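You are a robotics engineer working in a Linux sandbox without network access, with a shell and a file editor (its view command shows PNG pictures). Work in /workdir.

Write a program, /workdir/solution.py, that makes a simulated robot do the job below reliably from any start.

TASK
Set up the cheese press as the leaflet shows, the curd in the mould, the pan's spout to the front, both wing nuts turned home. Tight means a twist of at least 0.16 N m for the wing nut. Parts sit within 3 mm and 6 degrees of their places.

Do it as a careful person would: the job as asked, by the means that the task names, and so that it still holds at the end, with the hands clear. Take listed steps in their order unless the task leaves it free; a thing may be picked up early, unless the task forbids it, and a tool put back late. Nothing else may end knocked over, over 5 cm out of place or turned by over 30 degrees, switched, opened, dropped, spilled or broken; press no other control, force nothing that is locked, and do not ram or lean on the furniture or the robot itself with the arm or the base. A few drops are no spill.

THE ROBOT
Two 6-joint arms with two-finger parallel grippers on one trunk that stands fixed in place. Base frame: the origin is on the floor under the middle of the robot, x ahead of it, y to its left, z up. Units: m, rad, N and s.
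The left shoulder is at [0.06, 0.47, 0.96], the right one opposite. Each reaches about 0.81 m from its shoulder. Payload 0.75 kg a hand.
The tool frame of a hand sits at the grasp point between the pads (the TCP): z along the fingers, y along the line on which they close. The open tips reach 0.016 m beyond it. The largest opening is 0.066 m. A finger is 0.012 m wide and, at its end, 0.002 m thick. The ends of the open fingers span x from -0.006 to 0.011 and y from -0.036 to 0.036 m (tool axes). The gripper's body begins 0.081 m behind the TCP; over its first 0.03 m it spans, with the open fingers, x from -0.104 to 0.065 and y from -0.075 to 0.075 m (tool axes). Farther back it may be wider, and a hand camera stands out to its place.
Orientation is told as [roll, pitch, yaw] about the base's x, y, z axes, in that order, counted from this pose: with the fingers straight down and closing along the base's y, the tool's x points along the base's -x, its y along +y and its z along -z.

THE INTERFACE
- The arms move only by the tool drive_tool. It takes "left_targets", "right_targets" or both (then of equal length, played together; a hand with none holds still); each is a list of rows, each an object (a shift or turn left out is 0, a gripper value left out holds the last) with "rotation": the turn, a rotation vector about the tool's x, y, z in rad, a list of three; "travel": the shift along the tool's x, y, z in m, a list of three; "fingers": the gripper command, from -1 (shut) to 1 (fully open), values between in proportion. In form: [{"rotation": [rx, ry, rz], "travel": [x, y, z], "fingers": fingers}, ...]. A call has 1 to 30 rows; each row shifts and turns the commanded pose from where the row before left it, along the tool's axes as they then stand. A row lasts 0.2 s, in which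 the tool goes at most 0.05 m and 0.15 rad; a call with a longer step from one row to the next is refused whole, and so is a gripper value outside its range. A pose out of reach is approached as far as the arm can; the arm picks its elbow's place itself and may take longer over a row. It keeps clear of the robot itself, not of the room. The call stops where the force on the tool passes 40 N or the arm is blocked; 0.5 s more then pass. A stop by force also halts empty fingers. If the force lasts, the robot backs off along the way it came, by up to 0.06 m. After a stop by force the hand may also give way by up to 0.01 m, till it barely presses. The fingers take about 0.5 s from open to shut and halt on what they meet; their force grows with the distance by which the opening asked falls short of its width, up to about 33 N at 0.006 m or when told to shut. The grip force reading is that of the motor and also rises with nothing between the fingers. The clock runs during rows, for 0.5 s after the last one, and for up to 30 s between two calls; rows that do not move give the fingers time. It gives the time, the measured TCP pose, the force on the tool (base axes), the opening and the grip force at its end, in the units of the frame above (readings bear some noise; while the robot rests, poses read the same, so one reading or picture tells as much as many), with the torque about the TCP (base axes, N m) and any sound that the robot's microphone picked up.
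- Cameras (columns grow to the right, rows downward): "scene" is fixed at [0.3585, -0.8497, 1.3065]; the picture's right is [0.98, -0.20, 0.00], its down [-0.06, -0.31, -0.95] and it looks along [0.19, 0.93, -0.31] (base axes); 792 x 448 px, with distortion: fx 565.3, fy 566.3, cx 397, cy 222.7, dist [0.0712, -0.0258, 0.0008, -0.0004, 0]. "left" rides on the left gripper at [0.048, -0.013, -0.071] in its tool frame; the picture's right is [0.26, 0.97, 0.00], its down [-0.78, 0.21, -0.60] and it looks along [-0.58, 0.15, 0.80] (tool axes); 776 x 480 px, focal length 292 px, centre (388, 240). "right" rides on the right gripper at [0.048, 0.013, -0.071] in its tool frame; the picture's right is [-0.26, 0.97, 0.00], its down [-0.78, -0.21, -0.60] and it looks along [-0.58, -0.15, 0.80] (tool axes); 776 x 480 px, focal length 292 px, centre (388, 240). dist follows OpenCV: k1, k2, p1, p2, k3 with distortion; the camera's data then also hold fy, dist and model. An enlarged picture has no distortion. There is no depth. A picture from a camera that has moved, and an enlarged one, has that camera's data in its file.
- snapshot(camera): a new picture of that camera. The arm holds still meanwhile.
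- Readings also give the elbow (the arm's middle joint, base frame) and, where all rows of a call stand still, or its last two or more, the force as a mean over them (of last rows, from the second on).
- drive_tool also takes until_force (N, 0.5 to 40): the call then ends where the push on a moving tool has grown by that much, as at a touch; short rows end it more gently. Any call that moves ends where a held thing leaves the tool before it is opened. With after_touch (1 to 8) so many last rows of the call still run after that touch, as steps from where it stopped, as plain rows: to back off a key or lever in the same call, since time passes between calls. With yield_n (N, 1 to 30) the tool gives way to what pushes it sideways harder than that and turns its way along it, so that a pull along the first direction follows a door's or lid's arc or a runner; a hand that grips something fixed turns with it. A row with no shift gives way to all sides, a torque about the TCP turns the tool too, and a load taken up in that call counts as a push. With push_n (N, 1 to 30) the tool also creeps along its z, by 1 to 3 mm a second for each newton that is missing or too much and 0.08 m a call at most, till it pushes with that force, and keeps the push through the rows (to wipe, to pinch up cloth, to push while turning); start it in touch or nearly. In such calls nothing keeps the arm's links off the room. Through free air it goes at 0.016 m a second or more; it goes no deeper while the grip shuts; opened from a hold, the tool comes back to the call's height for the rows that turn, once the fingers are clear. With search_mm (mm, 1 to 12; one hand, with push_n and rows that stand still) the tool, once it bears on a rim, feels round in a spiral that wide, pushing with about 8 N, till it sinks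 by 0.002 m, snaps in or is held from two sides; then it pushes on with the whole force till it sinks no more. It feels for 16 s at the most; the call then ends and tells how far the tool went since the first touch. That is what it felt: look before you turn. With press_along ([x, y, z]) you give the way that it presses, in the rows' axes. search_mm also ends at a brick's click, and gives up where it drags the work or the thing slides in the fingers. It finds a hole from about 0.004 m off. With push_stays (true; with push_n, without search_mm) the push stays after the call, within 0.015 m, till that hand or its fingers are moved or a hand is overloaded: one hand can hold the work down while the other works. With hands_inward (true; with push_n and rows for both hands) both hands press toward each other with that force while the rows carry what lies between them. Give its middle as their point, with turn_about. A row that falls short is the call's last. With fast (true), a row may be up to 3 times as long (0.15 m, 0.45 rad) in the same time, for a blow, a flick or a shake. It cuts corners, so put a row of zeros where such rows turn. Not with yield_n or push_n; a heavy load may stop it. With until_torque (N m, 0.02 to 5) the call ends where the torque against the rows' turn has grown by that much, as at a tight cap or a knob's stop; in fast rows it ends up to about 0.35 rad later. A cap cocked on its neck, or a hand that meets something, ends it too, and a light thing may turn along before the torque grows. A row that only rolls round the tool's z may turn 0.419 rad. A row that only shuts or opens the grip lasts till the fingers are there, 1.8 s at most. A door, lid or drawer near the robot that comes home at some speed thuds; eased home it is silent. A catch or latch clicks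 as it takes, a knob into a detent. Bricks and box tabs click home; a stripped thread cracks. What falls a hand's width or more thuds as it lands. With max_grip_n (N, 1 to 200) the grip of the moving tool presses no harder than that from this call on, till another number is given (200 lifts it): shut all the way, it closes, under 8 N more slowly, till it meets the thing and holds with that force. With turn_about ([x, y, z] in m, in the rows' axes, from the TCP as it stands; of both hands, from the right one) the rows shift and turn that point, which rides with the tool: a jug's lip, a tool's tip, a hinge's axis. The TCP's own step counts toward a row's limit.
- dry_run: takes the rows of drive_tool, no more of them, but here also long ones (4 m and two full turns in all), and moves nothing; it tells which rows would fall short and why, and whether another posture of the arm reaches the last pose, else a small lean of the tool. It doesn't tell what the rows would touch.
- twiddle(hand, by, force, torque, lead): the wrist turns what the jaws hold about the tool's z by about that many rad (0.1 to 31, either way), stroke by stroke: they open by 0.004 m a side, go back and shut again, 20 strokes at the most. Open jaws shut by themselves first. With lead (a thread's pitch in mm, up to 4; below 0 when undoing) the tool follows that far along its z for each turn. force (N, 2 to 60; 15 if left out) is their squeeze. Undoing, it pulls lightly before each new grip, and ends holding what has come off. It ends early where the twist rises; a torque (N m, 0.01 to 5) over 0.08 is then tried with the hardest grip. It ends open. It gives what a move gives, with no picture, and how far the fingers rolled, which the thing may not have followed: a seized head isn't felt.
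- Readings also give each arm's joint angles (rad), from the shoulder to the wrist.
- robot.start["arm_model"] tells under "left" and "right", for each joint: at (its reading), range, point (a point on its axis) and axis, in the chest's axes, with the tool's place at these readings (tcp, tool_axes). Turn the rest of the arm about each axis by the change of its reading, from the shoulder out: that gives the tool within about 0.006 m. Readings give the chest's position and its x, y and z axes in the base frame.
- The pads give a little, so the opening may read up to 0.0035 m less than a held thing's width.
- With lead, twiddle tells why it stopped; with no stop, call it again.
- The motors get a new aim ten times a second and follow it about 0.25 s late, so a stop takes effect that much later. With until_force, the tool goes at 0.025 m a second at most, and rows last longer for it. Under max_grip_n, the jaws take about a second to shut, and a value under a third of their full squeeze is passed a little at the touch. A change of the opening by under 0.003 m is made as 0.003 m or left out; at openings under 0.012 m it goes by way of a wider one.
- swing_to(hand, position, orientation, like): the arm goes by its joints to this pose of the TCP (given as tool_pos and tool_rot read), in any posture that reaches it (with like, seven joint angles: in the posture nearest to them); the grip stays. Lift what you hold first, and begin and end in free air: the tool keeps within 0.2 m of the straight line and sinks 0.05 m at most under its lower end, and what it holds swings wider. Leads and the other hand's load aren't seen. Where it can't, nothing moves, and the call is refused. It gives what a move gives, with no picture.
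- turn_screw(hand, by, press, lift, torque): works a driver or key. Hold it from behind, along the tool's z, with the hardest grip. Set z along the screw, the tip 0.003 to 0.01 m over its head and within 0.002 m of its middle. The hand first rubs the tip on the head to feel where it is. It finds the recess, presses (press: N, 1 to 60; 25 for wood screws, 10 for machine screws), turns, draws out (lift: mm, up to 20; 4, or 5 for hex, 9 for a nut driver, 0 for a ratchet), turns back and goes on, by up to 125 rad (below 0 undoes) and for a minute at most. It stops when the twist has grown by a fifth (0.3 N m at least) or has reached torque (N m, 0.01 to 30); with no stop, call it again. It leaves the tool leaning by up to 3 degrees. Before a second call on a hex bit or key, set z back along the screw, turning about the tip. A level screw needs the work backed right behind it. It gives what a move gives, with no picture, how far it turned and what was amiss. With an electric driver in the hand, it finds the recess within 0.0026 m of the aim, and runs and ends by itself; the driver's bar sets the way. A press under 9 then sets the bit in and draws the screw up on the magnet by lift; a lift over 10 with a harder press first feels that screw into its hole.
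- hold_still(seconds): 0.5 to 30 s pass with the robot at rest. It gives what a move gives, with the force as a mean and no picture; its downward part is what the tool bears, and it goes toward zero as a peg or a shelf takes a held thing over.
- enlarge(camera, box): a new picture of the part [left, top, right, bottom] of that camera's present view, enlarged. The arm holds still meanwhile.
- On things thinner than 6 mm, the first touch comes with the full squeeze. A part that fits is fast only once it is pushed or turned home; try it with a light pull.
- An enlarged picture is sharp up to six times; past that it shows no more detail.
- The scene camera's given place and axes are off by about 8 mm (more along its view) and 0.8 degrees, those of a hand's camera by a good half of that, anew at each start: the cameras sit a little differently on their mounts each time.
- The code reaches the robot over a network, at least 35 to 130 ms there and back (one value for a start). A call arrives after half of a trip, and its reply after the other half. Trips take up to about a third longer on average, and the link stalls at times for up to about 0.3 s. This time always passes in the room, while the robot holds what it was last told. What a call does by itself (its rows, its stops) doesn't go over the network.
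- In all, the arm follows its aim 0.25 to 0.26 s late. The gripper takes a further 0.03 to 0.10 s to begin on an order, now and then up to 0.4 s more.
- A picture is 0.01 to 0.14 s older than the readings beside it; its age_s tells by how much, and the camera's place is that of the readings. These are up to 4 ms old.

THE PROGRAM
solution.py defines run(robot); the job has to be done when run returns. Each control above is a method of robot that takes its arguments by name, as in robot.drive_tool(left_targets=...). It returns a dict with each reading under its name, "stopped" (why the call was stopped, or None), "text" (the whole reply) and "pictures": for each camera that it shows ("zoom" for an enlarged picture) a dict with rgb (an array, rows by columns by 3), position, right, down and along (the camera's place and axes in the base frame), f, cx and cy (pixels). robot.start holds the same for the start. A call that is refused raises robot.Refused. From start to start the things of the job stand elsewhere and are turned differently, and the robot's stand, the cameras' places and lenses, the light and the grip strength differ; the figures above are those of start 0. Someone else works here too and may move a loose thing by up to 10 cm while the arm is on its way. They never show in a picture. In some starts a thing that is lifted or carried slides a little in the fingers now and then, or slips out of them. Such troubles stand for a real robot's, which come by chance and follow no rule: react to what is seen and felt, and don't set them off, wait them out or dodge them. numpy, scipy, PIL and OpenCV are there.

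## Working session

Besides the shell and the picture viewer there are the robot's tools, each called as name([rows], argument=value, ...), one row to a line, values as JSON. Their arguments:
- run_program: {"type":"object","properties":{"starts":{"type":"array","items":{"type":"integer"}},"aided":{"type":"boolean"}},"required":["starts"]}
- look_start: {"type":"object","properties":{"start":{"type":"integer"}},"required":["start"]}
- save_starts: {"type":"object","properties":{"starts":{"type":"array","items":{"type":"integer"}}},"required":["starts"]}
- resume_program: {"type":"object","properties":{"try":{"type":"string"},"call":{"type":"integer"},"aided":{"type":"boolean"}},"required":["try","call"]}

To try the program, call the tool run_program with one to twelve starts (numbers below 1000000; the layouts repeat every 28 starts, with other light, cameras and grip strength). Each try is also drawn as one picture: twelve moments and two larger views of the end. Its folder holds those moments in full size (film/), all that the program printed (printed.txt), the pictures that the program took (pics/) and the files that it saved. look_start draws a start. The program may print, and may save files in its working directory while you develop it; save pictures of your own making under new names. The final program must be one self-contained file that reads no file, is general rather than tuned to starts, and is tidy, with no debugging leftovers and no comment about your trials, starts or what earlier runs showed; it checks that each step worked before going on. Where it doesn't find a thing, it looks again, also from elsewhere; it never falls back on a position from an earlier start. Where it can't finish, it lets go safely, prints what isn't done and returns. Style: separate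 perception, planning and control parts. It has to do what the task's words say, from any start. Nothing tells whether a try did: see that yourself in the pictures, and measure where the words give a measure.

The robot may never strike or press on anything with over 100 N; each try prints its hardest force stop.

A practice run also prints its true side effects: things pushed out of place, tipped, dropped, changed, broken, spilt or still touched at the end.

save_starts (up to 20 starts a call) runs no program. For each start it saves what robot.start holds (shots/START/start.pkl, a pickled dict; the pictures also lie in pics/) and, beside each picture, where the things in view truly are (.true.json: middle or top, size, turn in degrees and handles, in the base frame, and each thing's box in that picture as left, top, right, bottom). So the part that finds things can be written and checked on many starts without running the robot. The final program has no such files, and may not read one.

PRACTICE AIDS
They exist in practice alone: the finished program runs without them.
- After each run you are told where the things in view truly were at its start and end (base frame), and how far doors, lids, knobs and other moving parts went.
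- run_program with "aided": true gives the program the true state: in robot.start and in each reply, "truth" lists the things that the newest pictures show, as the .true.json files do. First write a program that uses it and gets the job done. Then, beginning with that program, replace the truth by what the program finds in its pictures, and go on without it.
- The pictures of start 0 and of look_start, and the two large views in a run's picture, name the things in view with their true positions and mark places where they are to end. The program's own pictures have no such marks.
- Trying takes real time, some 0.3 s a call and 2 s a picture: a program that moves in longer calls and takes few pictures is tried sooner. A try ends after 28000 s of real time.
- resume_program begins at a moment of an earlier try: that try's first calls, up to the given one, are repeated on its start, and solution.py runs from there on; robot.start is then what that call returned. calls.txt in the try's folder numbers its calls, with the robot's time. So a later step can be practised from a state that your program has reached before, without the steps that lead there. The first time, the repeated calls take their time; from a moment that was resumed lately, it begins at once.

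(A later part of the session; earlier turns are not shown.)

```bash
cd /workdir; for s in 28 30 33 35 41 37 42 44 47 52; do echo "== $s: $(grep -c '!!' runs/035_start$s/log.txt) $(tail -1 runs/035_start$s/log.txt)"; done; cat lg.py | head -20; python3 lg.py 035_start47 | cut -c1-190 | tail -70
```

```text
== 28: 2 #943 t1654 r3926  end 374 MB
== 30: 4 #991 t1714 r3858  end 369 MB
== 33: 6 #988 t1768 r4232  end 389 MB
== 35: 0 #892 t1611 r3651  end 370 MB
== 41: 10 #1024 t1820 r4334  end 391 MB
== 37: 13 #524 t925 r2052  end 365 MB
== 42: 10 #580 t819 r1857  end 379 MB
== 44: 7 #315 t583 r1114  end 370 MB
== 47: 6 #299 t628 r1171  end 377 MB
== 52: 15 #614 t1184 r2178  end 386 MB
"""lg.py RUN [from [to]] [-a]: compact log"""
import sys,re
a=[x for x in sys.argv[1:] if x[0]!='-']; ALL='-a' in sys.argv; BRIEF='-b' in sys.argv
lo=int(a[1]) if len(a)>1 else 0; hi=int(a[2]) if len(a)>2 else 1e9
prev=None
for l in open('/workdir/runs/%s/log.txt'%a[0]):
    m=re.match(r'#(\d+) t(\d+) r(\d+) +(.*)',l)
    if not m: continue
    n,t,r,x=int(m[1]),m[2],m[3],m[4]
    if not lo<=n<=hi: continue
    x=re.sub(r'\[ +','[',re.sub(r' +',' ',x)); x=re.sub(r'(\d)\.([ \]])',r'\1\2',x)
    f=re.match(r'fit(\d+) (\w*) (\w+) v(\d+) sup (\S+) d \[(.*?)\] \[(.*?)\]',x)
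    if f:
        d=[float(v) for v in f[6].split()]; ro=[float(v) for v in f[7].split()]
        if BRIEF or not (ALL or float(f[5])<.4 or max(map(abs,d))>2.2 or max(map(abs,ro))>3): continue
        x='f%s %s %s %s %s | %s'%(f[1],f[2][:1],f[3],f[5][1:],' '.join('%.1f'%v for v in d),' '.join('%.0f'%v for v in ro))
        print(' ',x); continue
    if x.startswith(('settle','plan_transfer','shut','plan_pull')) and not ALL: continue
    if x.startswith('checkpoint'): continue
    if x.startswith('!!'):
  f37 s press .57 2.8 2.7 -0.1 | -0 0 -2
#56 t146 r371 drag <left rod 95 [51 61]>
  f39 s press .70 -3.8 -3.5 -0.2 | 0 0 -2
#66 t166 r402 drag <left rod -95 [-98 -17]>
  f41 s press .66 4.7 -0.2 0.3 | -0 -0 -2
#76 t182 r428 drag <left rod -95 [-45 0]>
  f43 s press .69 2.8 -0.3 0.2 | -0 -0 -1
#86 t197 r453 drag <left rod 95 [11 -4]>
#97 t212 r477 fit step0:pan
#97 t212 r478 take pan[602 543 935] t0 <left lean 39 az 43 at [616 542 926] c0.0>
#106 t228 r504 put_down <left lean 39 az 64 at [553 540 925] c0.0>
#116 t240 r527 take pan[539 534 935] t0 <left lean 0 az -42 at [552 539 926] c1.5>
  f53 l pan .23 -0.1 -2.2 2.6 | -2 -5 0
  f54 l pan .35 -7.2 -0.1 0.0 | 0 2 -6
#128 t255 r549 run left pan off [45 391.9 9.5]
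#130 t265 r569 !! run Stopped the left arm was stopped: stopped in row 6 (left hand): the held thing left the tool; the commanded pose is now the
#131 t266 r570 find_again pan[544 529 961] t2
#139 t280 r590 fit55 > pan v1 sup 0.05 d [2.26 -9.38 0.08] [0.6 -0.3 -1.8]
#139 t280 r591 look_round 
#174 t338 r680 fit56 > pan v5 sup 0.12 d [7.51 3.05 0.18] [0.1 -0 2.6]
#174 t338 r683 fit57 > pan v2 sup 0.10 d [5.88 4.92 0.5 ] [0.2 0.2 -1.7]
#174 t338 r685 fit58 > pan v5 sup 0.11 d [-9.21 -4.35 -0.16] [-0 -0.1 -3 ]
#174 t338 r688 fit59 > pan v5 sup 0.09 d [-3.11 5.25 -0.27] [6.1 -13.4 1.3]
#174 t338 r691 fit60 > pan v5 sup 0.09 d [3.11 -6.09 -0 ] [-0.1 -0.1 -8.7]
#174 t338 r695 fit61 > pan v3 sup 0.05 d [-3.89 1.71 0.02] [-0 0 -1.8]
#174 t338 r697 fit62 > pan v4 sup 0.10 d [8.44 -3.29 0.43] [-0.2 -0.2 -3.2]
#174 t338 r699 fit63 > pan v5 sup 0.07 d [-4.14 5.55 -0.06] [-0 -0.1 -1.1]
#174 t338 r702 fit64 > pan v5 sup 0.04 d [-8.02 4.2 -0.12] [-0.1 -0 5.4]
#174 t338 r705 !! find_again Trouble the pan is nowhere to be seen
#174 t338 r705 find_again pan[544 529 961] t2
#180 t375 r744 fit65 > pan v1 sup 0.04 d [9.44 7.82 0.23] [-0.3 0.2 -3.7]
#180 t375 r745 look_round 
#215 t433 r842 fit66 > pan v5 sup 0.11 d [7.69 3.27 0.15] [0.1 -0 2.9]
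#215 t433 r845 fit67 > pan v5 sup 0.10 d [-2.24 0.68 -1.68] [1.7 -8.6 1.6]
#215 t433 r848 fit68 > pan v5 sup 0.08 d [4.09 -2.9 0.06] [-0 -0 -11.6]
#215 t433 r851 fit69 > pan v3 sup 0.05 d [4.04 2.56 0.02] [0 -0 -0.8]
#215 t433 r853 fit70 > pan v5 sup 0.14 d [-2.19 -6.46 -3.04] [4.4 0.6 -1.3]
#215 t433 r856 fit71 > pan v5 sup 0.07 d [0.79 -6.52 0.08] [0.1 -0 -3.9]
#215 t433 r859 fit72 > pan v5 sup 0.08 d [5.17 -2.54 0.31] [-0 -0 4.5]
#215 t433 r861 fit73 > pan v5 sup 0.04 d [-5.81 4.7 -0.12] [-0.1 -0 5.2]
#215 t433 r864 fit74 > pan v5 sup 0.12 d [7.15 -7.54 3.26] [1.8 -0.8 2.3]
#215 t433 r867 !! find_again Trouble the pan is nowhere to be seen
#215 t433 r867 find_again pan[544 529 961] t2
#221 t472 r913 fit75 > pan v1 sup 0.04 d [6.61 -5.36 0.1 ] [0.3 -0 -2.5]
#221 t472 r914 look_round 
#258 t532 r1002 fit76 > pan v5 sup 0.11 d [-3.3 6.65 -0.11] [0 0.1 -2.9]
#258 t532 r1005 fit77 > pan v2 sup 0.09 d [4.35 3.97 0.4 ] [0 0.1 -2.7]
#258 t532 r1007 fit78 > pan v5 sup 0.10 d [1.07 3.5 0.64] [0.4 0 12.2]
#258 t532 r1010 fit79 > pan v5 sup 0.11 d [-4.87 -4.91 0.7 ] [-1.2 0.3 -4.3]
#258 t532 r1013 fit80 > pan v5 sup 0.08 d [1.07 1.18 0.1 ] [-0.1 -0 -2.4]
#258 t532 r1016 fit81 > pan v4 sup 0.05 d [0.8 5.37 -0.1 ] [-0.1 0 3 ]
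#258 t532 r1019 fit82 > pan v5 sup 0.07 d [-3.26 8.84 -0.06] [0 -0.1 -4 ]
#258 t532 r1022 fit83 > pan v5 sup 0.10 d [4.92 -2.36 0.3 ] [-0.1 -0.2 -1.7]
#258 t532 r1025 fit84 > pan v5 sup 0.14 d [6.93 1.94 0.22] [10.1 5.9 1.7]
#258 t532 r1028 !! find_again Trouble the pan is nowhere to be seen
#258 t532 r1028 find_again pan[544 529 961] t2
#264 t570 r1066 fit85 > pan v1 sup 0.05 d [2.01 -8.51 0.03] [0.2 -0.2 -1.6]
#264 t570 r1067 look_round 
#299 t628 r1147 fit86 > pan v5 sup 0.11 d [-3.22 6.66 -0.2 ] [-0 0 -2.5]
#299 t628 r1150 fit87 > pan v3 sup 0.09 d [2.97 2.57 0.34] [0.1 0.1 1.4]
#299 t628 r1152 fit88 > pan v5 sup 0.10 d [6.02 -1.99 2.63] [2.9 0.4 -1.1]
#299 t628 r1156 fit89 > pan v5 sup 0.15 d [-2.18 -2.53 -0.2 ] [-0.1 4.7 -0.9]
#299 t628 r1159 fit90 > pan v5 sup 0.11 d [-8.35 -3.76 -0.28] [-0.1 0.1 -3.6]
#299 t628 r1162 fit91 > pan v5 sup 0.08 d [-0.65 0.45 0.08] [0.1 -0.1 -4.4]
#299 t628 r1165 fit92 > pan v3 sup 0.04 d [5.02 1.69 0.12] [0.1 -0.1 0.4]
#299 t628 r1167 fit93 > pan v5 sup 0.08 d [-8.7 0.46 -0 ] [0.1 -0 -9.8]
#299 t628 r1169 fit94 > pan v5 sup 0.08 d [4.52 -4.9 0.29] [-0.1 -0.2 7.3]
#299 t628 r1171 !! find_again Trouble the pan is nowhere to be seen
#299 t628 r1171 withdraw 
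#299 t628 r1171 end 377 MB
```

```bash
cd /workdir; python3 lg.py 035_start44 | cut -c1-190 | tail -75
```

```text
#2 t2 r3 look_round 
#36 t54 r164 fit1 > board v5 sup 0.86 d [-2.22 -5.42 -0.15] [-0.1 -0.3 0.1]
#36 t54 r165 fit2 > board v4 sup 0.62 d [-2.13 6.74 -0.08] [0 -0.2 -0.8]
#36 t54 r167 fit3 > base v5 sup 0.61 d [2.92 -1.86 2.09] [0.1 -0 -0.3]
#36 t54 r177 fit4 > grid v5 sup 0.42 d [0.83 -1.57 5.11] [0.1 0.4 -4.6]
#36 t54 r187 fit5 > follower v3 sup 0.43 d [-0.85 0.28 4.42] [-6.8 -4.6 0 ]
#36 t54 r193 fit6 > pan v3 sup 0.45 d [-1.34 -1.89 -0.62] [0.6 0.1 -1.8]
#36 t54 r202 fit7 > pan v5 sup 0.13 d [-2.34 -1.56 -2.04] [-7.7 -6.5 -0.1]
#36 t54 r213 fit8 > pan v5 sup 0.11 d [-3.47 6.43 -0.18] [0.2 -0.1 -6.1]
#36 t54 r222 fit9 > pan v5 sup 0.13 d [-4.6 -4.69 -3.36] [-1.4 -5.7 -8.5]
#36 t54 r233 fit10 > pan v5 sup 0.15 d [4.85 -2.36 3.08] [-3.6 -1.3 -4.5]
#36 t54 r242 fit11 > pan v5 sup 0.11 d [5.91 3.13 0.18] [9.9 2.5 -2.7]
#36 t54 r250 fit12 > pan v4 sup 0.11 d [-0.75 7.18 2.18] [0.3 -2.6 2.2]
#36 t54 r257 fit13 > pan v3 sup 0.04 d [-6.72 6.36 0.14] [-0 0.1 -0.2]
#36 t54 r261 fit14 > pan v3 sup 0.07 d [-0.71 1.6 0.02] [-0 0.1 3.2]
#41 t91 r305 fit15 pan v2 sup 0.40 d [0.89 -0.73 -0.36] [-1.1 -0.3 1.2]
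#41 t91 r307 fit16 > curd v3 sup 0.55 d [0.67 0.55 -0.21] [0.2 -0.2 0 ]
#41 t91 r308 fit17 > bar v5 sup 0.88 d [-0.82 0.65 -0.59] [-0.1 0 2 ]
#41 t91 r310 fit18 > mould v3 sup 0.19 d [-9.85 -4.65 -0.33] [-5.3 -0 -9.7]
#41 t91 r311 fit19 > mould v3 sup 0.17 d [-9.43 -9.91 0.06] [-8.8 -3.7 -5.9]
#41 t91 r311 fit20 > mould v3 sup 0.10 d [-7.1 -4.88 -0.26] [0.3 0.3 8.8]
#41 t91 r311 fit21 > mould v3 sup 0.12 d [-10.99 -4.04 -0.18] [4 9.7 -1.6]
#41 t91 r311 fit22 > mould v3 sup 0.13 d [-9.74 -4.07 -0.26] [-0 10.9 4.7]
#41 t91 r311 fit23 > mould v3 sup 0.14 d [-5.16 -7.29 0.68] [-6 14.5 6.9]
#41 t91 r311 fit24 > mould v3 sup 0.22 d [-4.71 -6.37 -0.4 ] [-9.9 9.9 11.2]
#41 t91 r312 fit25 > mould v3 sup 0.20 d [-7.2 -6.63 -0.43] [-9.8 4.1 -4.2]
#41 t91 r312 fit26 > mould v5 sup 0.60 d [-2.91 -0.82 0.06] [0.1 0.1 0 ]
#41 t91 r315 fit27 > nut v5 sup 0.63 d [1.28 -0.12 -0.37] [-0.7 -1.3 1 ]
#41 t91 r319 fit28 > nut v5 sup 0.68 d [0.81 0.29 -0.26] [-0.1 -0.2 4.3]
#41 t91 r323 fit29 > pusher v4 sup 0.63 d [-1 0.48 0.18] [-0.1 0.1 -0 ]
#41 t91 r332 fit30 > washer v5 sup 0.71 d [0.09 1.56 -0.22] [0 0.3 0 ]
#41 t91 r333 fit31 > washer v5 sup 0.71 d [0.11 1.57 -0.25] [0 0.3 -0 ]
#41 t91 r334 fit32 > washer v5 sup 0.70 d [-0.17 0.53 -0.27] [0.1 0.3 -0 ]
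#41 t91 r335 fit33 > spring v5 sup 0.69 d [-0.15 0.48 -0.39] [-0.2 0.3 0 ]
#41 t91 r337 fit34 > spring v5 sup 0.50 d [-0.01 0.33 -0.92] [0.1 -1.4 -0.3]
#41 t91 r338 find_front 
#43 t115 r363 lettering -> 1 0s
#43 t115 r363 place_base 
#43 t115 r367 plan_workplace -> [414 118 916] y19 4s
#43 t115 r369 drag <left rod 95 [39 -46]>
  f37 s press .65 -1.1 2.9 -0.0 | 0 -0 -1
#53 t133 r396 drag <left rod -95 [-56 21]>
#62 t151 r425 fit step0:pan
#62 t151 r425 take pan[504 567 937] t0 <left lean -9 az -94 at [518 566 928] c0.2>
#73 t168 r452 run left pan off [76.6 457.5 8.5]
#83 t181 r482 HOVER [0.3 -0.3] TRUE (5 -14) z41 t0 y0
#89 t188 r495 check_seat left pan off [0 0 0]
  f51 o pan .45 -0.8 -0.2 -5.1 | 1 0 -0
  f52 o pan .14 -4.0 1.0 -0.1 | 2 4 0
#90 t188 r498 align step0:pan
#93 t193 r506 fit step1:grid
#93 t193 r506 take grid[580 413 944] t2 <left lean 38 az 68 at [581 412 927] c0.1>
#103 t206 r528 run left grid off [154.1 286 7.7]
  f58 l grid .27 1.4 0.1 2.3 | -1 1 0
  f59 l grid .54 4.2 0.1 5.2 | -1 1 -0
#107 t214 r548 run left grid off [-160.4 1.6 26 ]
#116 t228 r576 HOVER [0.2 -0.1] TRUE (1 0) z50 t0 y-1
#122 t234 r588 check_seat left grid off [0 0 0]
#123 t234 r590 align step1:grid
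#127 t240 r600 slide grid[422 125 965] t0 [89 -162 0] y24
#139 t261 r634 !! slide Lost the grid was lost from sight
#139 t261 r634 find_again grid[422 126 965] t0
#148 t283 r662 look_round 
#183 t340 r751 !! find_again Trouble the grid is nowhere to be seen
#183 t340 r751 find_again grid[422 126 965] t0
#191 t364 r782 look_round 
#228 t423 r878 !! find_again Trouble the grid is nowhere to be seen
#228 t423 r878 find_again grid[422 126 965] t0
#236 t446 r913 look_round 
#271 t503 r1006 !! find_again Trouble the grid is nowhere to be seen
#271 t503 r1006 find_again grid[422 126 965] t0
#279 t526 r1035 look_round 
#315 t583 r1114 !! find_again Trouble the grid is nowhere to be seen
#315 t583 r1114 withdraw 
#315 t583 r1114 end 370 MB
```

```bash
cd /workdir; sed -i 's/if BRIEF or not/if f[2]==">" and not ALL or BRIEF or not/; s/fit(\\d+) (\\w\*) /fit(\\d+) (\\S*) /' lg.py; python3 lg.py 035_start47 105 131 -a | cut -c1-170; echo; python3 lg.py 035_start44 122 139 -a | cut -c1-170; echo; python3 lg.py 035_start42 60 | cut -c1-170 | head -70
```

```text
  f48 l pan .46 -1.7 0.8 2.1 | 1 -1 1
#106 t228 r504 plan_transfer -> [<left lean 39 az 64 at [553 540 925] c0.0> <left lean 0 az -42 at [553 540 925] c1.6> <left lean 0 az -249 at [4
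#106 t228 r504 put_down <left lean 39 az 64 at [553 540 925] c0.0>
  f49 l pan .51 0.6 0.8 0.2 | -0 1 -0
#112 t236 r518 settle 4 [0.65 0.46 1.43]
  f50 t pan .47 -0.2 -1.7 -0.7 | 0 0 0
#116 t240 r527 plan_transfer -> [<left lean 0 az -42 at [552 539 926] c1.5> <left lean 0 az -249 at [481 139 942] c0.4 FINAL>] 0s
#116 t240 r527 take pan[539 534 935] t0 <left lean 0 az -42 at [552 539 926] c1.5>
  f51 t pan .54 0.4 -0.2 -1.1 | -0 0 -0
  f52 t pan .53 -0.1 -0.1 0.2 | 0 -0 -0
#125 t252 r543 settle 4 [-0.51 0.11 0.24]
#126 t253 r544 shut -> 2.2 F [-1.9, -0.3, -0.1]
  f53 l pan .23 -0.1 -2.2 2.6 | -2 -5 0
  f54 l pan .35 -7.2 -0.1 0.0 | 0 2 -6
#128 t255 r549 plan_transfer -> [<left lean 2 az -255 at [481 139 942] c1.0 FINAL>] 0s
#128 t255 r549 run left pan off [45 391.9 9.5]
#130 t265 r569 !! run Stopped the left arm was stopped: stopped in row 6 (left hand): the held thing left the tool; the commanded pose is now the
#131 t266 r570 find_again pan[544 529 961] t2

#122 t234 r588 check_seat left grid off [0 0 0]
  f69 o grid .58 0.2 -0.5 -0.1 | -0 -0 -0
#123 t234 r590 align step1:grid
  f70 s press .59 -0.0 -0.1 -0.3 | 0 0 0
  f71 t grid .59 -0.2 0.1 -0.0 | 0 -0 -0
#127 t240 r600 slide grid[422 125 965] t0 [89 -162 0] y24
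#127 t240 r604 plan_transfer -> [<left lean 29 az -43 at [424 106 948] c0.0> <left lean 30 az -55 at [590 209 917] c0.1> <left lean 59 az -85 at 
  f72 s press .55 0.4 -0.0 -0.1 | 0 -0 -0
  f73 s press .55 -0.0 0.2 0.3 | 0 -0 0
#136 t257 r627 settle 4 [-0.7 -1.68 0.43]
#137 t258 r629 shut -> 0.0 F [0.0, -0.5, 1.6]
#139 t261 r634 !! slide Lost the grid was lost from sight
#139 t261 r634 find_again grid[422 126 965] t0

  f24 s press .70 3.5 -0.2 -0.2 | -0 0 1
#70 t138 r417 fit step0:pan
#70 t138 r417 take pan[616 344 934] t0 <left lean 39 az 0 at [630 344 925] c0.1>
  f25 t pan .48 3.5 0.6 -0.0 | 0 -0 -0
#79 t152 r442 run left pan off [161 391.3 10.8]
  f30 s press .51 2.4 1.5 1.8 | 0 0 0
#89 t167 r477 HOVER [-0 0.3] TRUE (-11 0) z36 t1 y3
  f33 l pan .34 -2.0 0.5 0.3 | 1 -1 -2
  f34 l pan .45 -1.0 -0.1 -3.3 | 2 0 -2
  f35 l pan .32 0.6 -0.1 1.5 | -1 1 0
  f36 l pan .44 0.7 0.2 3.1 | -2 -0 1
#99 t177 r504 HOVER [-0.2 0.3] TRUE (-11 0) z37 t1 y3
#106 t184 r523 HOVER [-1.3 0 ] TRUE (-12 -1) z36 t1 y3
  f44 l pan .37 -1.0 0.2 0.3 | 0 -1 -1
#124 t201 r565 HOVER [1.2 -0.1] TRUE (-9 -1) z39 t1 y2
  f52 l pan .21 -2.4 0.8 0.6 | 1 -2 -2
  f53 l pan .46 -1.4 1.0 -4.0 | 7 -0 2
  f54 l pan .21 1.4 -0.4 -0.2 | -0 2 1
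  f55 l pan .42 1.8 0.3 4.2 | -4 -1 3
#136 t213 r596 HOVER [1.4 1.3] TRUE (-9 0) z40 t0 y8
  f59 l pan .12 -0.3 0.1 0.9 | -0 -2 -0
  f60 l pan .45 -0.6 0.5 -0.6 | 4 -5 1
#139 t218 r607 put_down <left lean 33 az -1 at [607 329 925] c0.0>
  f61 l pan .28 2.1 -0.3 -0.6 | -1 1 2
  f62 l pan .45 1.5 -1.5 2.1 | -6 0 -4
  f63 t pan .41 4.0 0.2 0.2 | 0 -1 0
#148 t234 r639 take pan[597 332 935] t1 <left lean 40 az -11 at [611 329 926] c0.2>
#156 t242 r656 run left pan off [137.3 379.1 7.9]
#166 t258 r693 HOVER [-0.6 -0.6] TRUE (-14 -3) z38 t1 y3
#172 t265 r705 check_seat left pan off [0 0 0]
  f74 o pan .33 -0.2 0.5 1.4 | -0 -1 -0
  f75 o pan .37 1.6 0.8 -4.7 | -1 0 0
  f76 o pan .16 1.3 -0.1 3.3 | 1 -2 0
#173 t265 r707 align step0:pan
  f77 s press .47 -0.4 0.7 -3.0 | -0 0 2
#177 t275 r723 slide pan[455 -46 951] t0 [4 11 -0] y-1
  f79 s press .37 -0.0 -0.3 -0.1 | -0 -0 -0
  f81 s press .45 -2.6 -2.2 -0.5 | 0 0 -1
#196 t301 r765 fit step1:grid
#196 t301 r771 take grid[682 112 942] t0 <left lean 50 az -39 at [683 112 925] c1.0>
  f83 t grid .69 3.6 -2.0 1.7 | 0 0 0
  f85 l grid .61 3.2 0.8 -2.9 | -1 0 1
#208 t327 r813 put_down <left lean 50 az -72 at [559 364 925] c0.1>
  f87 t grid .58 3.8 -3.9 0.8 | -0 -0 -0
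#216 t338 r835 take grid[563 360 943] t0 <left lean 60 az -43 at [563 360 926] c0.6>
  f90 l grid .67 2.2 0.3 -3.4 | -0 -0 -0
#224 t348 r851 run left grid off [92.4 412.9 12.4]
  f93 s press .29 3.6 -0.6 3.7 | -0 -0 -0
#228 t362 r882 !! run Lost the base was lost from sight
#228 t362 r882 set_aside grid[388 92 1019] t0
#228 t362 r883 put_down <left lean 60 az -94 at [627 239 925] c0.1 FINAL>
  f95 t grid .66 1.4 -4.5 2.0 | -0 -0 0
#236 t376 r915 find_again base[469 -47 1032] t0
#236 t376 r915 look_round 
  f96 s press .55 0.2 3.0 0.6 | -0 -0 -1
  f97 s press .55 -0.7 -4.3 0.6 | -0 -0 -1
  f98 s press .08 -4.0 -6.0 0.1 | -0 -0 0
  f99 s press .10 -10.0 9.8 -0.1 | 0 0 -2
#272 t432 r1027 fit step1:grid
#272 t432 r1028 take grid[628 234 944] t0 <left lean 60 az -94 at [628 234 927] c0.3>
  f102 l grid .70 2.3 0.2 -3.5 | -0 -0 -0
#282 t454 r1058 run left grid off [157.7 285.8 11.3]
  f105 s press .31 3.4 -1.9 3.7 | -0 -0 1
  f107 t pan .46 -0.1 -2.5 0.6 | 0 -0 -0
#294 t477 r1108 HOVER [0.7 -0.3] TRUE (5 -3) z49 t0 y-30
#300 t483 r1121 HOVER [-0.1 -0.5] TRUE (4 -3) z48 t0 y-30
#313 t495 r1145 HOVER [1.6 -0.8] TRUE (6 -3) z49 t0 y-30
#325 t506 r1170 HOVER [0.3 1.4] TRUE (5 -1) z50 t0 y-29
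#334 t514 r1188 HOVER [-1.8 -0 ] TRUE (3 -3) z48 t0 y-29
#337 t518 r1196 set_aside grid[471 -48 981] t2
```

```bash
cd /workdir; python3 lg.py 035_start52 180 | cut -c1-170 | head -80; echo; python3 lg.py 035_start37 300 | cut -c1-170 | head -90
```

```text
#180 t338 r745 run left curd off [-66.5 416.8 -1.5]
#193 t354 r778 HOVER [-0.2 0.5] TRUE (-2 1) z115 t4 y49
#199 t362 r792 check_seat left curd off [0 0 0]
  f108 o curd .63 -4.3 0.4 -3.1 | -0 -1 -0
#200 t362 r794 centre_curd 
  f111 t curd .42 -2.2 0.4 -0.0 | 0 -0 -0
#202 t364 r798 slide mould[375 -22 988] t0 [2 -1 0] y0 [0.01 -0 -0 ]
  f114 s press .35 0.2 0.8 -1.0 | -0 0 -0
  f115 t mould .35 1.0 1.2 0.0 | 0 -0 -0
#221 t397 r851 slide mould[378 -21 987] t0 [-1 -0 0] y0 [0.01 -0 -0 ]
  f118 s press .38 -0.1 0.2 0.0 | 0 0 0
  f121 t curd .37 -2.1 1.6 -0.0 | -0 -0 -0
#237 t428 r905 slide mould[378 -22 987] t0 [-0 -0 0] y0 [0.01 -0 -0 ]
  f122 s press .29 2.1 0.3 -0.9 | 0 0 -1
#240 t440 r922 !! slide Lost the base was lost from sight
#240 t440 r922 find_again base[378 -22 1034] t0
#240 t440 r922 look_round 
  f124 s press .50 -2.6 -2.7 0.8 | 0 0 1
  f125 s press .08 -7.4 -2.1 0.0 | -0 0 5
  f126 s press .10 -3.1 -8.0 0.0 | -0 0 -0
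#275 t497 r1033 fit step3:curd
#275 t497 r1033 centre_curd 
  f129 t curd .37 0.0 -0.1 -0.0 | 0 -0 -0
#277 t521 r1058 slide mould[378 -22 987] t0 [-0 -0 0] y0 [0.01 -0 -0 ]
  f130 s press .35 0.9 1.4 1.1 | 0 -0 -1
  f131 s press .34 0.0 0.1 0.1 | 0 -0 -0
  f133 t mould .37 3.4 1.5 -0.0 | -0 0 -0
  f134 t curd .38 -1.4 0.4 -0.0 | -0 -0 -0
#293 t556 r1103 slide mould[380 -22 985] t0 [-3 -0 0] y0 [0.01 -0 -0 ]
  f138 t mould .38 0.3 0.3 -0.0 | -0 0 -0
  f139 t curd .42 -2.3 0.5 -0.0 | 0 -0 -0
#310 t584 r1142 slide mould[378 -22 985] t0 [-1 -1 0] y0 [0.01 -0 -0 ]
  f140 s press .34 1.1 1.4 1.3 | -0 -0 -1
  f141 s press .36 -0.1 0.0 -0.2 | -0 0 1
#324 t611 r1176 fit step4:follower
#324 t611 r1176 take follower[317 553 935] t9 <left lean 31 az -269 at [318 550 921] c0.1>
#334 t626 r1198 run left follower off [-59.8 575.8 -56.2]
  f147 s press .32 0.3 -1.6 -1.1 | 0 -0 -1
  f149 t mould .24 0.7 0.1 1.3 | -0 0 -0
#342 t641 r1231 HOVER [-0.3 -0.5] TRUE (0 -1) z115 t0 y1
  f152 l follower .42 -3.2 1.0 3.0 | 4 9 1
#348 t649 r1248 check_seat left follower off [0 0 0]
#349 t649 r1251 fit step5:pusher
#349 t649 r1251 take pusher[348 -381 957] t0 <right lean 40 az 75 at [348 -380 925] c0.1>
  f154 t pusher .12 -7.1 -0.8 0.8 | -1 -1 0
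#353 t659 r1264 !! take Lost the pusher was lost from sight
#353 t659 r1264 find_again pusher[348 -381 957] t0
#360 t669 r1283 fit step5:pusher
#360 t669 r1283 take pusher[395 -353 957] t0 <right lean 39 az 44 at [394 -353 925] c0.0>
#371 t685 r1308 run right pusher off [18.4 -327.1 -62.9]
  f161 s press .26 0.6 1.4 1.1 | -0 0 1
#375 t694 r1329 !! run Lost the base was lost from sight
#375 t694 r1329 set_aside pusher[353 19 1086] t0
#375 t694 r1330 put_down <right lean 40 az 38 at [558 -94 915] c0.0 FINAL>
#382 t707 r1352 find_again base[379 -23 1032] t0
#382 t707 r1352 look_round 
  f165 s press .49 -2.3 -2.5 0.9 | 0 0 1
  f166 s press .08 -7.0 -2.0 0.0 | 0 0 6
  f167 s press .09 1.9 -6.4 -0.1 | -0 -0 3
#419 t765 r1455 fit step5:pusher
#419 t765 r1456 take pusher[558 -96 948] t0 <right lean 40 az 38 at [558 -96 916] c0.0>
#429 t802 r1497 run right pusher off [182.4 -72.3 -74.4]
  f174 s press .26 1.6 0.8 0.6 | 0 0 0
#433 t812 r1520 !! run Lost the base was lost from sight
#433 t812 r1520 set_aside pusher[296 -162 1088] t0
#433 t812 r1521 put_down <right lean 40 az 57 at [517 -52 915] c0.1 FINAL>
#441 t827 r1550 find_again base[378 -22 1033] t0
#441 t827 r1550 look_round 
  f178 s press .48 -2.3 -2.4 0.9 | 0 0 1
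  f179 s press .08 1.0 -0.3 -0.0 | -0 -0 6
  f180 s press .10 3.0 -1.3 -0.0 | 0 -0 -3
#478 t885 r1662 fit step5:pusher
#478 t885 r1662 take pusher[517 -51 948] t0 <right lean 50 az 73 at [518 -51 916] c0.1>
#487 t921 r1704 run right pusher off [142.6 -26.6 -74.2]
  f187 s press .30 -0.3 -0.0 0.7 | 0 0 -0
#491 t930 r1725 !! run Lost the base was lost from sight
#491 t930 r1725 set_aside pusher[295 -161 1087] t0
#491 t930 r1726 put_down <right lean 50 az 62 at [565 -53 915] c0.0 FINAL>
#498 t943 r1749 find_again base[378 -22 1033] t0
#498 t943 r1749 look_round 

#305 t506 r1034 take bar[400 -20 937] t0 <left lean -40 az -174 at [400 -20 927] c0.2>
  f133 t bar .85 2.7 -2.3 0.1 | -1 0 0
#316 t526 r1063 run left bar off [-18.7 -159.7 -113.1]
#326 t543 r1094 HOVER [-0.1 0.3] TRUE (0 -1) z239 t0 y0
#336 t559 r1134 check_seat left bar off [0 0 0]
#337 t559 r1135 fit step7:spring
#337 t559 r1135 take spring[309 -203 948] t0 <left lean 59 az -45 at [309 -203 928] c0.4>
  f154 t spring .49 3.1 -2.6 0.8 | -0 -0 -0
#350 t584 r1173 run left spring off [-197.7 -378.8 -130.4]
#365 t602 r1213 HOVER [-0.2 -0.5] TRUE (-1 -1) z243 t0 y34
#369 t610 r1226 check_seat left spring off [0 0 0]
  f159 o spring .46 2.4 -1.6 0.0 | -1 -1 0
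  f160 o spring .44 2.2 -1.3 -5.0 | 1 1 0
  f161 o spring .36 1.4 0.1 0.8 | 5 3 -0
  f162 o spring .24 0.9 -0.3 2.8 | 4 6 -0
  f163 o spring .30 1.9 -1.0 -0.8 | 3 2 0
  f164 o spring .26 -3.4 -1.7 -1.7 | -1 -3 -0
  f165 o spring .23 -2.8 -3.4 2.6 | 0 5 -0
  f166 o spring .18 -2.5 -3.6 -2.2 | -5 2 -0
  f167 o spring .26 -2.9 0.8 -0.7 | -1 1 0
  f168 o spring .30 -0.6 -0.6 0.6 | -1 -0 0
  f169 o spring .35 -1.2 0.0 1.4 | 4 4 -0
  f170 o spring .41 0.5 -1.5 -2.7 | -4 -4 -0
  f171 o spring .43 0.8 -0.4 3.2 | -0 0 -0
#370 t610 r1230 fit step8:spring
#370 t610 r1230 take spring[477 -358 938] t0 <right lean 59 az -255 at [477 -358 918] c0.8>
  f172 t spring .66 1.1 -2.0 3.1 | 0 -0 0
#382 t628 r1258 run right spring off [145.8 -461.9 -139.3]
#390 t641 r1289 HOVER [-0.1 -0 ] TRUE (4 -2) z241 t0 y-44
#393 t662 r1338 FEEL 19s [-0.7 3 -68.3]
#395 t665 r1341 check_seat right spring off [0 0 0]
#396 t665 r1343 fit step9:washer
#396 t665 r1531 !! plan_transfer NoWay no way to bring the washer to its place
#396 t665 r1531 fit step9:washer
#396 t665 r1570 take washer[438 -186 939] t0 <right lean 29 az 29 at [438 -186 936] c0.2>
#405 t706 r1627 put_down <right lean 29 az 19 at [306 32 916] c0.2>
#412 t727 r1662 take washer[305 33 919] t0 <left lean 40 az -25 at [305 33 917] c1.0>
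  f182 t washer .81 2.3 -2.5 0.9 | -0 0 -0
  f184 l washer .93 -2.8 -0.1 1.8 | 1 -0 -0
#424 t748 r1694 run left washer off [-198.2 -147.4 -179.2]
#434 t761 r1721 HOVER [0.2 0.1] TRUE (-1 1) z239 t0 y31
#440 t768 r1739 check_seat left washer off [0 0 0]
#441 t768 r1741 fit step10:washer
#441 t768 r1741 take washer[436 -251 939] t0 <right lean 60 az -254 at [436 -251 936] c1.1>
#453 t786 r1773 run right washer off [105.3 -351.3 -161.8]
#462 t799 r1808 HOVER [0.4 0.2] TRUE (4 -2) z240 t1 y46
#466 t811 r1849 FEEL 10s [-2.1 4.6 -28.7]
#469 t814 r1857 check_seat right washer off [0 0 0]
  f208 o washer .39 -2.9 3.8 -2.7 | -2 0 0
  f209 o washer .42 0.7 -2.3 -3.5 | -4 0 0
  f210 o washer .32 0.6 -1.2 3.6 | 6 7 0
  f211 o washer .31 4.1 -2.7 0.9 | 2 14 0
  f212 o washer .22 -4.3 1.1 -3.0 | 3 -0 -0
  f213 o washer .44 1.0 2.0 0.3 | -9 4 -0
  f214 o washer .29 -1.5 3.7 -1.0 | 2 -1 0
  f215 o washer .08 3.2 -4.9 -0.7 | -1 -2 -0
  f216 o washer .07 3.5 -2.1 -2.5 | 9 8 0
  f217 o washer .09 -2.5 2.1 -2.0 | -1 -4 -0
  f218 o washer .10 1.4 2.3 -1.0 | -7 -2 0
  f219 o washer .35 -3.5 3.9 -0.1 | 2 -2 -0
#477 t829 r1882 fit step11:nut
#477 t829 r1882 take nut[354 -143 940] t0 <left lean 60 az -14 at [354 -143 928] c1.7>
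  f220 t nut .83 1.2 -2.3 0.1 | -0 -0 1
  f223 l nut .80 -1.7 0.1 -0.1 | -7 0 -5
#487 t843 r1905 run left nut off [-151.5 -319.6 -183.2]
#497 t857 r1933 HOVER [0.2 -0.2] TRUE (0 -2) z238 t0 y59
#501 t862 r1950 FEEL 3s [-1.8 1.6 -5.3]
#503 t865 r1954 check_seat left nut off [0 0 0]
  f231 o nut .17 -2.4 -2.5 -0.6 | -2 -4 2
  f232 o nut .32 -1.7 -1.4 0.9 | 1 12 -0
  f233 o nut .32 -1.5 -0.1 3.5 | -2 4 2
  f234 o nut .13 -0.4 2.6 -2.9 | -1 -1 -3
  f235 o nut .08 1.4 -1.2 3.1 | -0 0 -2
  f236 o nut .10 -1.0 0.1 -0.6 | -5 -1 -5
#511 t883 r1981 !! check_seat Lost the nut was lost from sight
#511 t883 r1981 find_again nut[510 174 1153] t0
#523 t912 r2031 fit251 nut v2 sup 0.80 d [-2.84 -2.65 0.47] [-4.6 12 -13.7]
#523 t912 r2031 fit step11:nut
#523 t912 r2033 !! plan_transfer NoWay no way to bring the nut to its place
#523 t912 r2033 fit step11:nut
#523 t912 r2035 !! plan_transfer NoWay no way to bring the nut to its place
#523 t912 r2035 fit step11:nut
#523 t912 r2037 !! plan_transfer NoWay no way to bring the nut to its place
#523 t912 r2037 fit step11:nut
#523 t912 r2039 !! plan_transfer NoWay no way to bring the nut to its place
#523 t912 r2039 withdraw 
#524 t925 r2052 end 365 MB
```

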